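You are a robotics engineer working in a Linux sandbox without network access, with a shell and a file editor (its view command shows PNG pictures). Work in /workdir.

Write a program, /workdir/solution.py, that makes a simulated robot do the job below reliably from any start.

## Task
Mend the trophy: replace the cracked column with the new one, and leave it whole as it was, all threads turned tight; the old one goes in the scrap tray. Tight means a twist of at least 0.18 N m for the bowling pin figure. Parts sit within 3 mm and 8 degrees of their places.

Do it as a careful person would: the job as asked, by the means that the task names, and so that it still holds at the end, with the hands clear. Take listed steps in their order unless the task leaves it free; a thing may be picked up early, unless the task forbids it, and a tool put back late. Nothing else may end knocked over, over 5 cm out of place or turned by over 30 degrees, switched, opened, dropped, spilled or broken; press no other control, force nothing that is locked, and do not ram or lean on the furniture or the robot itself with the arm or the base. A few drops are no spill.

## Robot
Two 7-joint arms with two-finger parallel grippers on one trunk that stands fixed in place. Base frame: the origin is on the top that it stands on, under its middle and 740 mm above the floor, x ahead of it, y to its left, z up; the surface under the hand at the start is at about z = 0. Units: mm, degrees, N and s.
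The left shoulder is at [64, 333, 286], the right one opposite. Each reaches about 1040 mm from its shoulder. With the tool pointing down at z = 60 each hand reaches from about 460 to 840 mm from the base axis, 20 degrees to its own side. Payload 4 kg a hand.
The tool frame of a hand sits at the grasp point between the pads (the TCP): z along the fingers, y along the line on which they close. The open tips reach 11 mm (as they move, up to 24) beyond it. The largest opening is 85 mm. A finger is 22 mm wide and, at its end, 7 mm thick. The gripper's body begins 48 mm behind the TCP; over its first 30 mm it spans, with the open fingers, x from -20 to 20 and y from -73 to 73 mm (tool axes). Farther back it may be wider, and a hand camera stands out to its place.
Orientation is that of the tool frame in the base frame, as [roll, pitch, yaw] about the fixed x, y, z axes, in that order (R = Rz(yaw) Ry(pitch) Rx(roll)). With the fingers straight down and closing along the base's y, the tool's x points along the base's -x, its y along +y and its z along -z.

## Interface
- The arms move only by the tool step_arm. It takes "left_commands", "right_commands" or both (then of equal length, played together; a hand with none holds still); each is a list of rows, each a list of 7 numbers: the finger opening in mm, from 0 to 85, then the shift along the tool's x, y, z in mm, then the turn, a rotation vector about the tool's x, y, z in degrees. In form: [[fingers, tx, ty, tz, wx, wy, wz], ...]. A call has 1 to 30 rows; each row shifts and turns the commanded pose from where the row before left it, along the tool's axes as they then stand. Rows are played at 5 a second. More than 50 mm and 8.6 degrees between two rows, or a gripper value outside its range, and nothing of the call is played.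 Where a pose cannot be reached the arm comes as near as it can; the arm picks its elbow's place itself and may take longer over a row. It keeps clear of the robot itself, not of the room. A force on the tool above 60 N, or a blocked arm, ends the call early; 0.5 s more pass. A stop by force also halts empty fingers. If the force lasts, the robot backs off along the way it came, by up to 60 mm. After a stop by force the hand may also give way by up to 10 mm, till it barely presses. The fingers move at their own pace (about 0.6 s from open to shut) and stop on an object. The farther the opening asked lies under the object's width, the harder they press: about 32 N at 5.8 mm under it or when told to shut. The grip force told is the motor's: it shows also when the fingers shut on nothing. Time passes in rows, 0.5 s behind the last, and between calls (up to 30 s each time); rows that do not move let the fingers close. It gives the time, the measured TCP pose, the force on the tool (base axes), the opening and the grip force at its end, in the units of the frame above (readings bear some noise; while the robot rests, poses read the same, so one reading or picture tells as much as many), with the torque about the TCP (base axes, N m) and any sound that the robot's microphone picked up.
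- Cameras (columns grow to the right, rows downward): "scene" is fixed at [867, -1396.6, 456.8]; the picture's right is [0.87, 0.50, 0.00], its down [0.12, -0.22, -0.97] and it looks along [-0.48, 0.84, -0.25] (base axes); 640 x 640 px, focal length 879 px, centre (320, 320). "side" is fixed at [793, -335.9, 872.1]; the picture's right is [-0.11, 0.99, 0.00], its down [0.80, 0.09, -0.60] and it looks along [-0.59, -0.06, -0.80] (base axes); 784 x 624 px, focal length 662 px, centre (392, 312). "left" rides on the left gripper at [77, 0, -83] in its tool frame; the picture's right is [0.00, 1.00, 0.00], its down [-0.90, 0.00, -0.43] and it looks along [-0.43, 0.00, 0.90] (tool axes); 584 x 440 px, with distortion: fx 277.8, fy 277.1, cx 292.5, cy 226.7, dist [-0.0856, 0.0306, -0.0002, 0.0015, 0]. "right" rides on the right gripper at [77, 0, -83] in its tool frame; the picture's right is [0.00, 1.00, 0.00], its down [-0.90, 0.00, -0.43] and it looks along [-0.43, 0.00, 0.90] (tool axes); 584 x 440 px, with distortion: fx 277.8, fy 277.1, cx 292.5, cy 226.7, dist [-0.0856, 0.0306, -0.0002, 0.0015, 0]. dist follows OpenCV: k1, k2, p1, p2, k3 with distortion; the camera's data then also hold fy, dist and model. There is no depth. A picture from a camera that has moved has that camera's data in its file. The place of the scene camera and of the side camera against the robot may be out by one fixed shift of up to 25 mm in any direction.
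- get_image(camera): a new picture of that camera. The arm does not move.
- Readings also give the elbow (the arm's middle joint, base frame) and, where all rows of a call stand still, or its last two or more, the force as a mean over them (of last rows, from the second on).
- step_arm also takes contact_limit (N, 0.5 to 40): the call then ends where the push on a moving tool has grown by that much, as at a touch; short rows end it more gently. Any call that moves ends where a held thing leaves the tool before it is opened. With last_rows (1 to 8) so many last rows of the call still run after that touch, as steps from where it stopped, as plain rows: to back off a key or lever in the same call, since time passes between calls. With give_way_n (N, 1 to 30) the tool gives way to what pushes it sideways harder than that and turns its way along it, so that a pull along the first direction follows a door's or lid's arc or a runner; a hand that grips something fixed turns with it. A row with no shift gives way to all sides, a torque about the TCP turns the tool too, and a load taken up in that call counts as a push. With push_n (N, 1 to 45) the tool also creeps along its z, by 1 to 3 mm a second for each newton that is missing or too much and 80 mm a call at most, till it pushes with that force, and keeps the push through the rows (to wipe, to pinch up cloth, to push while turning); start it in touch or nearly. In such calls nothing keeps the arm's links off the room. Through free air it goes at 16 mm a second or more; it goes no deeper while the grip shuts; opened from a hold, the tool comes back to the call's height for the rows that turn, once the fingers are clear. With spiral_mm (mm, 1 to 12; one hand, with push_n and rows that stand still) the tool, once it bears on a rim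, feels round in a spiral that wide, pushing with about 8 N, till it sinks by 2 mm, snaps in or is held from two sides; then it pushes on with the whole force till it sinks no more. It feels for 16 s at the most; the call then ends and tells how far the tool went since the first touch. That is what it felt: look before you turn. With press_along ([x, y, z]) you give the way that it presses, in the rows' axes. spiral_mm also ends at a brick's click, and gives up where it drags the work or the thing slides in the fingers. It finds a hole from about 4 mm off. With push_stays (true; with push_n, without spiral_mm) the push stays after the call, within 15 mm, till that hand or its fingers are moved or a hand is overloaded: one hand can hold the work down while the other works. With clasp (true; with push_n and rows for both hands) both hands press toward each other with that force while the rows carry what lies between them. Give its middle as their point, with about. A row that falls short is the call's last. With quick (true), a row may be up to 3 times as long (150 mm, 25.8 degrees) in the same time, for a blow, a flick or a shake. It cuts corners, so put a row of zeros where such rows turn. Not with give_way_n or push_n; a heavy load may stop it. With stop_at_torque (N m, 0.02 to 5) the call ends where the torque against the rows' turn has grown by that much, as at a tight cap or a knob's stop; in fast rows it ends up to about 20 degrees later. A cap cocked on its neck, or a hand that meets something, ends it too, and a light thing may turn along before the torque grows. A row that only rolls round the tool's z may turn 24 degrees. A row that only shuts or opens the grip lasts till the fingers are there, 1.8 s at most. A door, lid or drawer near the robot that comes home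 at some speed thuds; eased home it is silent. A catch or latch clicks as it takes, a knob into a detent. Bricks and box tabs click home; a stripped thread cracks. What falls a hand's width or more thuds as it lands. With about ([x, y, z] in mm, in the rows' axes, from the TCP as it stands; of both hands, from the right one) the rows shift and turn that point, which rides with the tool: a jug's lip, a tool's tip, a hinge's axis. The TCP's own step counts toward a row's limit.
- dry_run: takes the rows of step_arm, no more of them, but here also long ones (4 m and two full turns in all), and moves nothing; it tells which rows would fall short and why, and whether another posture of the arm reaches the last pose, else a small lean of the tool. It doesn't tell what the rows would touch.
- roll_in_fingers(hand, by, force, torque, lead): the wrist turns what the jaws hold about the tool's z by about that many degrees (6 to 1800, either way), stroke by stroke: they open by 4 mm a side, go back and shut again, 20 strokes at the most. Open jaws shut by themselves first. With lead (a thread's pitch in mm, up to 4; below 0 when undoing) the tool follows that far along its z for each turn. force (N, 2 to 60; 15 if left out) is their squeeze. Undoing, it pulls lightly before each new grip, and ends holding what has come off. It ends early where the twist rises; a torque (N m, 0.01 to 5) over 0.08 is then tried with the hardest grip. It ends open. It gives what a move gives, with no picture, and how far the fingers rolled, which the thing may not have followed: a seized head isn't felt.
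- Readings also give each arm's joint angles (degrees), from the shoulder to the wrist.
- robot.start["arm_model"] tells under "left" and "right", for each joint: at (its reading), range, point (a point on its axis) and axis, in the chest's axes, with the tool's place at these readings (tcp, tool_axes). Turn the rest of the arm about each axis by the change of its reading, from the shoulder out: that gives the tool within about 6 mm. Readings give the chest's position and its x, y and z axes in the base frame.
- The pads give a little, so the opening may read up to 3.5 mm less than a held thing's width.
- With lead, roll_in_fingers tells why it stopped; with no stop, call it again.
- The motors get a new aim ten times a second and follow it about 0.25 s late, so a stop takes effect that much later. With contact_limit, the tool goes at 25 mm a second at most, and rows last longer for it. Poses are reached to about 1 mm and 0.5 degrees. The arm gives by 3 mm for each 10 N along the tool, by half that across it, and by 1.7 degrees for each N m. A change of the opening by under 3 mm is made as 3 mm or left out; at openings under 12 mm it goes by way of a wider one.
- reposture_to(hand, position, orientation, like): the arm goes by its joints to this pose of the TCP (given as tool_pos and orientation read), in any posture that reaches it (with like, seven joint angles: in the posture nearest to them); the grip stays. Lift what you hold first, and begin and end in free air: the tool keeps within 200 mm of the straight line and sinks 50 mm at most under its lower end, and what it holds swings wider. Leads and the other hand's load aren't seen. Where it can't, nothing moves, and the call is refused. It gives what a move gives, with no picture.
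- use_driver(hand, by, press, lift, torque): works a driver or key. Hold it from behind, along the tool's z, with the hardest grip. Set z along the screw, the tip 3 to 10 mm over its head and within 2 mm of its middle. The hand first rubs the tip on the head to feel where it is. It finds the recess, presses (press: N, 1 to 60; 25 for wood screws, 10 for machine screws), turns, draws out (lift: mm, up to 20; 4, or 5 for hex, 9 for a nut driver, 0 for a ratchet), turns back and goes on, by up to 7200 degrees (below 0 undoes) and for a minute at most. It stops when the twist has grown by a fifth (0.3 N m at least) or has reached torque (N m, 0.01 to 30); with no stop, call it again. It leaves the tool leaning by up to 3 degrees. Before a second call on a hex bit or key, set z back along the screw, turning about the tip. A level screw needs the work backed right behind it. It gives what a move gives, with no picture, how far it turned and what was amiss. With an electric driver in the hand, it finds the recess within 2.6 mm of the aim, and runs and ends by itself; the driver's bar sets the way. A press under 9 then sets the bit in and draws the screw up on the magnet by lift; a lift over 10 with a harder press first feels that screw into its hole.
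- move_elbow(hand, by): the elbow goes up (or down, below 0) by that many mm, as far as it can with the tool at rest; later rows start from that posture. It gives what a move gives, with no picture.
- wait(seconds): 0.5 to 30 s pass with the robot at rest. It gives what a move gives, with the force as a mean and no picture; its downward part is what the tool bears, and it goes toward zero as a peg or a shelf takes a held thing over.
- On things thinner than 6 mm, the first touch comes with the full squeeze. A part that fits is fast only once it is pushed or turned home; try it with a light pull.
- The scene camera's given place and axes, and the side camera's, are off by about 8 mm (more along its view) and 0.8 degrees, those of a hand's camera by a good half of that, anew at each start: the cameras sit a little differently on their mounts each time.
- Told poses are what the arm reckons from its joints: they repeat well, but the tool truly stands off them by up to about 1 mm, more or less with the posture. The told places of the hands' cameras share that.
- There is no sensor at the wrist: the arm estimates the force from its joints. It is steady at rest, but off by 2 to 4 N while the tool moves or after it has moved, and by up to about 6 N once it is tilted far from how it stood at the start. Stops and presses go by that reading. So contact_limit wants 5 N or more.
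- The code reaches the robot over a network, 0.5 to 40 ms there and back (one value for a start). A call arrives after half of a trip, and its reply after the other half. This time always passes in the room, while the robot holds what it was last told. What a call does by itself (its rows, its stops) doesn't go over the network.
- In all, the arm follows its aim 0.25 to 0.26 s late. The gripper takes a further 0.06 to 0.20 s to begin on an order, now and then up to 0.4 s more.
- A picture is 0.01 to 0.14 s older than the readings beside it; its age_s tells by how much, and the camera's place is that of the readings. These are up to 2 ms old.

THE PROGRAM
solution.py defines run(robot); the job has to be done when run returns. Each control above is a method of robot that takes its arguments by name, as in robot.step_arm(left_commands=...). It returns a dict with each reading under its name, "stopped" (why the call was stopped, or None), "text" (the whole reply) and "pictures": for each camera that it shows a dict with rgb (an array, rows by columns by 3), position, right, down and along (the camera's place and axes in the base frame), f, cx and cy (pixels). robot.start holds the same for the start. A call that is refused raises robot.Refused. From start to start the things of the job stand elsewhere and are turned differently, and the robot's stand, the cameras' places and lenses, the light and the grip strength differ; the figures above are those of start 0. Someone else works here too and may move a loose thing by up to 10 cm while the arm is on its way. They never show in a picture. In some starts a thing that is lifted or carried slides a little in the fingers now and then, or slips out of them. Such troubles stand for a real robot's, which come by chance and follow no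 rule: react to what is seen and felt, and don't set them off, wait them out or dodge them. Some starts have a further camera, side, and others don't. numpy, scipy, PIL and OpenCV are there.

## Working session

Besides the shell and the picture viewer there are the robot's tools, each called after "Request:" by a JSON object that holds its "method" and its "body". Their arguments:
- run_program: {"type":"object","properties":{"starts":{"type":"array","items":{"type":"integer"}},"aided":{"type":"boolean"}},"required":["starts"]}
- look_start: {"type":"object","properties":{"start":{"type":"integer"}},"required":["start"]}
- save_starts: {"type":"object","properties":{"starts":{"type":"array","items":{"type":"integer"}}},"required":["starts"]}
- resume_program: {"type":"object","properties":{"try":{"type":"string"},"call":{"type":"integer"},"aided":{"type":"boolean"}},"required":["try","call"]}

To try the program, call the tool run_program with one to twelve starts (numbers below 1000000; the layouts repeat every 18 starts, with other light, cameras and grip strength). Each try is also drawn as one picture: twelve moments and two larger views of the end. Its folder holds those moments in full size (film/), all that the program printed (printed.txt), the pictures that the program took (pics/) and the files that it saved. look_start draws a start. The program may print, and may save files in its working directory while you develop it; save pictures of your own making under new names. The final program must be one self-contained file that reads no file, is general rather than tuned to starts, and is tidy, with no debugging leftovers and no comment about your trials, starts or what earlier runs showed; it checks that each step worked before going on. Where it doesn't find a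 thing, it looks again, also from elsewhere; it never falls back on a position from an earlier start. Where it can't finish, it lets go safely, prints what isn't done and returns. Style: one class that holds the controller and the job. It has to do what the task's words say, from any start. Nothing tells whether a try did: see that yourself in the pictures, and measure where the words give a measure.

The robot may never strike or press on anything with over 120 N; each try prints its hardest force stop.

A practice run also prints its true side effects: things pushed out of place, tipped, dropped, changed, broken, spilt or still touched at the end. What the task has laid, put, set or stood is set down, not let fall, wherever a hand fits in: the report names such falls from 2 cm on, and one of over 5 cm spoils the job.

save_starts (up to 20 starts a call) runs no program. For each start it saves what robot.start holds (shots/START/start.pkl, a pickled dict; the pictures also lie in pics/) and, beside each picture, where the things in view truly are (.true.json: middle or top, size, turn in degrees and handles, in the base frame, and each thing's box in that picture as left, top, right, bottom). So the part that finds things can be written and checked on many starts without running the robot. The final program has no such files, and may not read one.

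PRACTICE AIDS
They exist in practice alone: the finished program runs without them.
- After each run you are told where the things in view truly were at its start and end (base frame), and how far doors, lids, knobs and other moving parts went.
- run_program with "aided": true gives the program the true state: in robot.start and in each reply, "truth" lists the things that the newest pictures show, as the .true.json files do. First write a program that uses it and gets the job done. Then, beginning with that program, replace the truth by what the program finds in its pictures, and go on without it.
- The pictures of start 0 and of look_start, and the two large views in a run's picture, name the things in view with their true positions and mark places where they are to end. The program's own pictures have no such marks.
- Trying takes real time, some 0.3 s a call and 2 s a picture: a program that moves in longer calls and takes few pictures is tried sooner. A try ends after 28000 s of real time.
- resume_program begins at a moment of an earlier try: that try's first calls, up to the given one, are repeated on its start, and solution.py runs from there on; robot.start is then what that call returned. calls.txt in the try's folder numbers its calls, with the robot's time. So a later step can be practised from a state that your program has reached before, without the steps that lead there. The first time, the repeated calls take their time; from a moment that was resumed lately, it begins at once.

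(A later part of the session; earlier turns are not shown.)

Request:
{"method": "resume_program", "body": {"try": "006_start6", "call": 84, "aided": true}}

```text
start 6: the program ran to its end; ended at 775 s after 260 calls; force stops 0; side effects: none; picture: runs/009_start6/film.png
truly, at the start (base frame, mm): trophy base middle [194.0, -59.0, 86.0], turned 175.0 degrees; column ring middle [194.0, -59.0, 38.0], turned 175.0 degrees; column middle [155.0, -179.0, 38.0], turned 67.0 degrees; marble tier middle [194.0, -59.0, 125.0], turned 175.0 degrees; trophy riser middle [194.0, -59.0, 147.0], turned 175.0 degrees; bowling pin figure middle [194.0, -59.0, 207.0], turned 175.0 degrees; cracked column middle [194.0, -59.0, 79.0], turned 175.0 degrees; scrap tray top [130.0, 190.0, 4.0], turned 90.0 degrees
truly, at the end (base frame, mm): trophy base middle [191.0, -82.0, 86.0], turned 174.0 degrees; column ring middle [191.0, -82.0, 38.0], turned 172.0 degrees; column middle [155.0, -179.0, 38.0], turned 67.0 degrees; marble tier middle [191.0, -82.0, 125.0], turned 172.0 degrees; trophy riser middle [191.0, -82.0, 147.0], turned 175.0 degrees; bowling pin figure middle [191.0, -82.0, 213.0], turned 160.0 degrees; cracked column middle [191.0, -82.0, 79.0], turned 172.0 degrees; scrap tray top [130.0, 190.0, 4.0], turned 90.0 degrees; trophy leaflet middle [-190.0, -154.0, 133.0], turned 90.0 degrees; scrap tray middle [130.0, 190.0, 18.0], turned 90.0 degrees
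s)"}
([191.0, -82.0, 125.0], 172.0, 0) ([191.0, -82.0, 86.0], 174.0, 0)
  off 0 z 183.2 [  -0.2 -145. ] [-2.1, -0.7, -0.2] None
  off 1 z 183.2 [  -0.2 -145. ] [-2.1, -0.7, -0.3] None
  off -1 z 183.2 [  -0.2 -145. ] [-2.1, -0.7, -0.2] None
  off 2 z 183.2 [  -0.2 -145. ] [-2.1, -0.7, -0.3] None
  off -2 z 183.2 [  -0.2 -145. ] [-2.2, -0.7, -0.2] None
  off 3 z 183.2 [  -0.2 -145. ] [-2.2, -0.7, -0.3] None
  off -3 z 183.2 [  -0.2 -145. ] [-2.2, -0.7, -0.3] None
([191.0, -82.0, 125.0], 172.0, 0) ([191.0, -82.0, 86.0], 174.0, 0)
set t 561.8 [193.8, -206.0, 206.7] [-177.3, 0.1, -28.0] [-2.3, -0.7, -0.2] [0.0, -0.32, 0.06] 0.0 17.8 [2.7, 73.4, -144.0, 136.5, 39.4, 109.2, 175.6] {}
([191.0, -82.0, 125.0], 172.0, 0)
close t 567.4 [193.7, -206.0, 206.6] [-177.3, 0.1, -28.0] [-2.3, -0.7, -0.2] [0.02, -0.31, 0.07] 85.1 0.0 [2.7, 73.4, -144.0, 136.5, 39.4, 109.2, 175.5] {'right hand out of reach, approached as far as the arm can': "row 1 (row 1: the arm would meet the robot's body; short by 15.0 mm and 3.0 degrees)"}
olumn grip t 573.0 [193.7, -206.1, 206.5] [-177.3, 0.1, -28.0] [-2.2, -0.7, -0.2] [0.02, -0.32, 0.07] 0.0 18.7 [2.7, 73.4, -144.0, 136.5, 39.4, 109.2, 175.5] {}
lift t 573.8 [193.7, -206.1, 206.5] [-177.3, 0.1, -28.0] [-2.2, -0.6, -0.2] [0.01, -0.3, 0.08] 0.0 18.9 [2.7, 73.4, -144.0, 136.5, 39.4, 109.2, 175.5] {'right hand out of reach, approached as far as the arm can': "row 1 (row 1: the arm would meet the robot's body; short by 6.0 mm and 3.0 degrees)"}
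([191.0, -82.0, 79.0], 172.0, 0) ([191.0, -82.0, 86.0], 174.0, 0)
  off 0 z 119.5 [  -0.3 -145.1] [-2.4, -0.8, -0.2] None
  off 1 z 119.5 [  -0.3 -145.1] [-2.3, -0.7, -0.3] None
  off -1 z 119.5 [  -0.3 -145.1] [-2.3, -0.7, -0.3] None
  off 2 z 119.5 [  -0.3 -145.1] [-2.3, -0.7, -0.3] None
  off -2 z 119.5 [  -0.3 -145.1] [-2.2, -0.7, -0.3] None
  off 3 z 119.5 [  -0.3 -145.1] [-2.2, -0.7, -0.3] None
  off -3 z 119.5 [  -0.3 -145.1] [-2.2, -0.6, -0.2] None
([191.0, -82.0, 79.0], 172.0, 0) ([191.0, -82.0, 86.0], 174.0, 0)
set t 765.8 [193.7, -206.1, 206.5] [-177.3, 0.1, -28.0] [-2.2, -0.6, -0.1] [0.0, -0.35, 0.06] 0.0 18.7 [2.7, 73.4, -144.0, 136.5, 39.4, 109.2, 175.5] {}
([191.0, -82.0, 79.0], 172.0, 0)
close t 771.2 [193.7, -206.1, 206.4] [-177.3, 0.1, -28.0] [-2.2, -0.6, -0.1] [0.0, -0.34, 0.06] 84.8 0.1 [2.7, 73.5, -144.0, 136.5, 39.4, 109.2, 175.5] {'right hand out of reach, approached as far as the arm can': "row 1 (row 1: the arm would meet the robot's body; short by 15.0 mm and 1.0 degrees)"}
```

```bash
cd /workdir; cut -c1-170 runs/009_start6/printed.txt | sed 's/\.0\b//g'; ls runs/009_start6/*.pkl | wc -l
```

```text
elbow t 159.7 [192, -62.2, 219.6] [-179.9, -0.4, -30.6] [0.6, -1.1, -0.6] [0.22, 0.2, -0.05] 40.3 0 [23.7, 77.5, -129.9, 117.7, 57.3, 117.3, 175.4] {'right hand out o
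igure grip t 161.6 [191.4, -62.7, 219.7] [-179.8, -0.4, -30.1] [0.7, -0.3, -0.2] [0.18, 0.21, 0.05] 26.1 23.4 [23.8, 77.5, -130, 117.9, 57.2, 117.4, 175.6] {}
lift t 162.4 [191, -62.7, 219.7] [-179.6, -0.6, -30.1] [3.1, 0.5, -0.5] [0.18, 0.03, 0.08] 26.1 23.5 [23.9, 77.3, -129.9, 118, 57.2, 117.3, 175.4] {'right hand out of
([193, -64, 214], -143, 5) ([194, -61, 86], 179, 0)
  off 0 z 169 [-4.5 -2.2] [4.9, 2.9, 1.5] None
  off 1 z 169.4 [-7.1 -2.5] [5.9, 2.7, 3.4] None
  off -1 z 170 [-9.6 -3.2] [5.5, 3, 5.2] None
  off 2 z 170.5 [-12.1  -3.7] [5.9, 2.7, 8.2] None
  off -2 z 170.9 [-14.4  -5.1] [6.1, 4.5, 11] None
  off 3 z 171.1 [-16.9  -5.2] [5, 4.8, 11.4] None
  off -3 z 171.6 [-19.6  -6. ] [6.2, 6.6, 16.8] None
([176, -69, 217], -137, 9) ([184, -61, 90], -177, 4)
set t 183.5 [192.5, -204.8, 201.8] [-178.8, 0.1, -28.2] [-0.3, 0.8, 0.7] [0.15, -0.16, 0.01] 25.7 23.7 [3.4, 74, -142.1, 136.3, 39.9, 109, 175.5] {'stopped': "stopped
([195, -207, 204], -146, 15)
close t 187.9 [192.7, -207.3, 201.4] [-178.7, 0.2, -28.2] [0.4, 0.6, 1.7] [0.1, -0.02, 0.04] 85.1 0 [3, 74.2, -142.6, 136.6, 39.6, 109, 175.5] {'right hand out of r
riser grip t 193.7 [195.5, -205.3, 206.3] [-177, -0.4, -28.5] [7.3, -0.8, 11.3] [0.82, -0.71, -0.47] 42.9 15.3 [2.7, 73.1, -143.8, 136.7, 39.8, 109.2, 175.2] {}
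lift t 194.5 [195.5, -205.3, 206.3] [-177, -0.4, -28.5] [7.1, -0.9, 11.2] [0.8, -0.7, -0.47] 42.9 15.8 [2.7, 73.1, -143.7, 136.7, 39.8, 109.2, 175.2] {'right hand out o
([187, -163, 151], 171, 31) ([191, -132, 99], 174, 31)
  off 0 z 180.2 [   0.8 -144.6] [5.4, -1.3, 11.3] None
  off 1 z 180.1 [   0.4 -144.7] [4.3, -1.4, 11.2] None
  off -1 z 179.9 [   0.3 -144.6] [3.7, -1.1, 10.9] None
  off 2 z 179.8 [   0.1 -144.4] [3.4, -0.8, 10.6] None
  off -2 z 179.7 [   0.  -144.5] [3, -0.9, 10.2] None
  off 3 z 179.6 [  -0.1 -144.5] [2.6, -1.1, 10.1] None
  off -3 z 179.8 [  -0.4 -144.7] [2.5, -1.3, 10.1] None
([184, -162, 151], 171, 30) ([187, -131, 99], 174, 30)
set t 369.8 [193.4, -205.9, 205.6] [-177.9, 0.1, -27.9] [2, -1.5, 9.8] [0.5, -0.35, -0.2] 41.2 11.4 [3, 73.7, -143.4, 136.3, 39.5, 109.3, 175.7] {}
([191, -82, 147], 175, 0)
close t 375.1 [193.9, -206, 206.4] [-177.3, 0, -28.1] [-0.5, -0.6, -0.6] [0.01, -0.08, 0.05] 84.8 0 [2.7, 73.4, -143.9, 136.5, 39.5, 109.2, 175.5] {'right hand out 
tier grip t 380.7 [193.8, -206, 206.7] [-177.3, 0.1, -28] [-2.1, -0.7, -0.2] [0.01, -0.27, 0.11] 0 17.9 [2.7, 73.4, -144, 136.5, 39.4, 109.2, 175.6] {}
lift t 381.5 [193.8, -206, 206.7] [-177.3, 0.1, -28] [-2, -0.7, -0.2] [0.01, -0.26, 0.1] 0 17.5 [2.7, 73.4, -144, 136.5, 39.4, 109.2, 175.6] {'right hand out of
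([191, -82, 125], 172, 0) ([191, -82, 86], 174, 0)
  off 0 z 183.2 [  -0.2 -145. ] [-2.1, -0.7, -0.2] None
  off 1 z 183.2 [  -0.2 -145. ] [-2.1, -0.7, -0.3] None
  off -1 z 183.2 [  -0.2 -145. ] [-2.1, -0.7, -0.2] None
  off 2 z 183.2 [  -0.2 -145. ] [-2.1, -0.7, -0.3] None
  off -2 z 183.2 [  -0.2 -145. ] [-2.2, -0.7, -0.2] None
  off 3 z 183.2 [  -0.2 -145. ] [-2.2, -0.7, -0.3] None
  off -3 z 183.2 [  -0.2 -145. ] [-2.2, -0.7, -0.3] None
([191, -82, 125], 172, 0) ([191, -82, 86], 174, 0)
set t 561.8 [193.8, -206, 206.7] [-177.3, 0.1, -28] [-2.3, -0.7, -0.2] [0, -0.32, 0.06] 0 17.8 [2.7, 73.4, -144, 136.5, 39.4, 109.2, 175.6] {}
([191, -82, 125], 172, 0)
close t 567.4 [193.7, -206, 206.6] [-177.3, 0.1, -28] [-2.3, -0.7, -0.2] [0.02, -0.31, 0.07] 85.1 0 [2.7, 73.4, -144, 136.5, 39.4, 109.2, 175.5] {'right hand out 
olumn grip t 573 [193.7, -206.1, 206.5] [-177.3, 0.1, -28] [-2.2, -0.7, -0.2] [0.02, -0.32, 0.07] 0 18.7 [2.7, 73.4, -144, 136.5, 39.4, 109.2, 175.5] {}
lift t 573.8 [193.7, -206.1, 206.5] [-177.3, 0.1, -28] [-2.2, -0.6, -0.2] [0.01, -0.3, 0.08] 0 18.9 [2.7, 73.4, -144, 136.5, 39.4, 109.2, 175.5] {'right hand out of
([191, -82, 79], 172, 0) ([191, -82, 86], 174, 0)
  off 0 z 119.5 [  -0.3 -145.1] [-2.4, -0.8, -0.2] None
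  off 1 z 119.5 [  -0.3 -145.1] [-2.3, -0.7, -0.3] None
  off -1 z 119.5 [  -0.3 -145.1] [-2.3, -0.7, -0.3] None
  off 2 z 119.5 [  -0.3 -145.1] [-2.3, -0.7, -0.3] None
  off -2 z 119.5 [  -0.3 -145.1] [-2.2, -0.7, -0.3] None
  off 3 z 119.5 [  -0.3 -145.1] [-2.2, -0.7, -0.3] None
  off -3 z 119.5 [  -0.3 -145.1] [-2.2, -0.6, -0.2] None
([191, -82, 79], 172, 0) ([191, -82, 86], 174, 0)
set t 765.8 [193.7, -206.1, 206.5] [-177.3, 0.1, -28] [-2.2, -0.6, -0.1] [0, -0.35, 0.06] 0 18.7 [2.7, 73.4, -144, 136.5, 39.4, 109.2, 175.5] {}
([191, -82, 79], 172, 0)
close t 771.2 [193.7, -206.1, 206.4] [-177.3, 0.1, -28] [-2.2, -0.6, -0.1] [0, -0.34, 0.06] 84.8 0.1 [2.7, 73.5, -144, 136.5, 39.4, 109.2, 175.5] {'right hand out o
30
```

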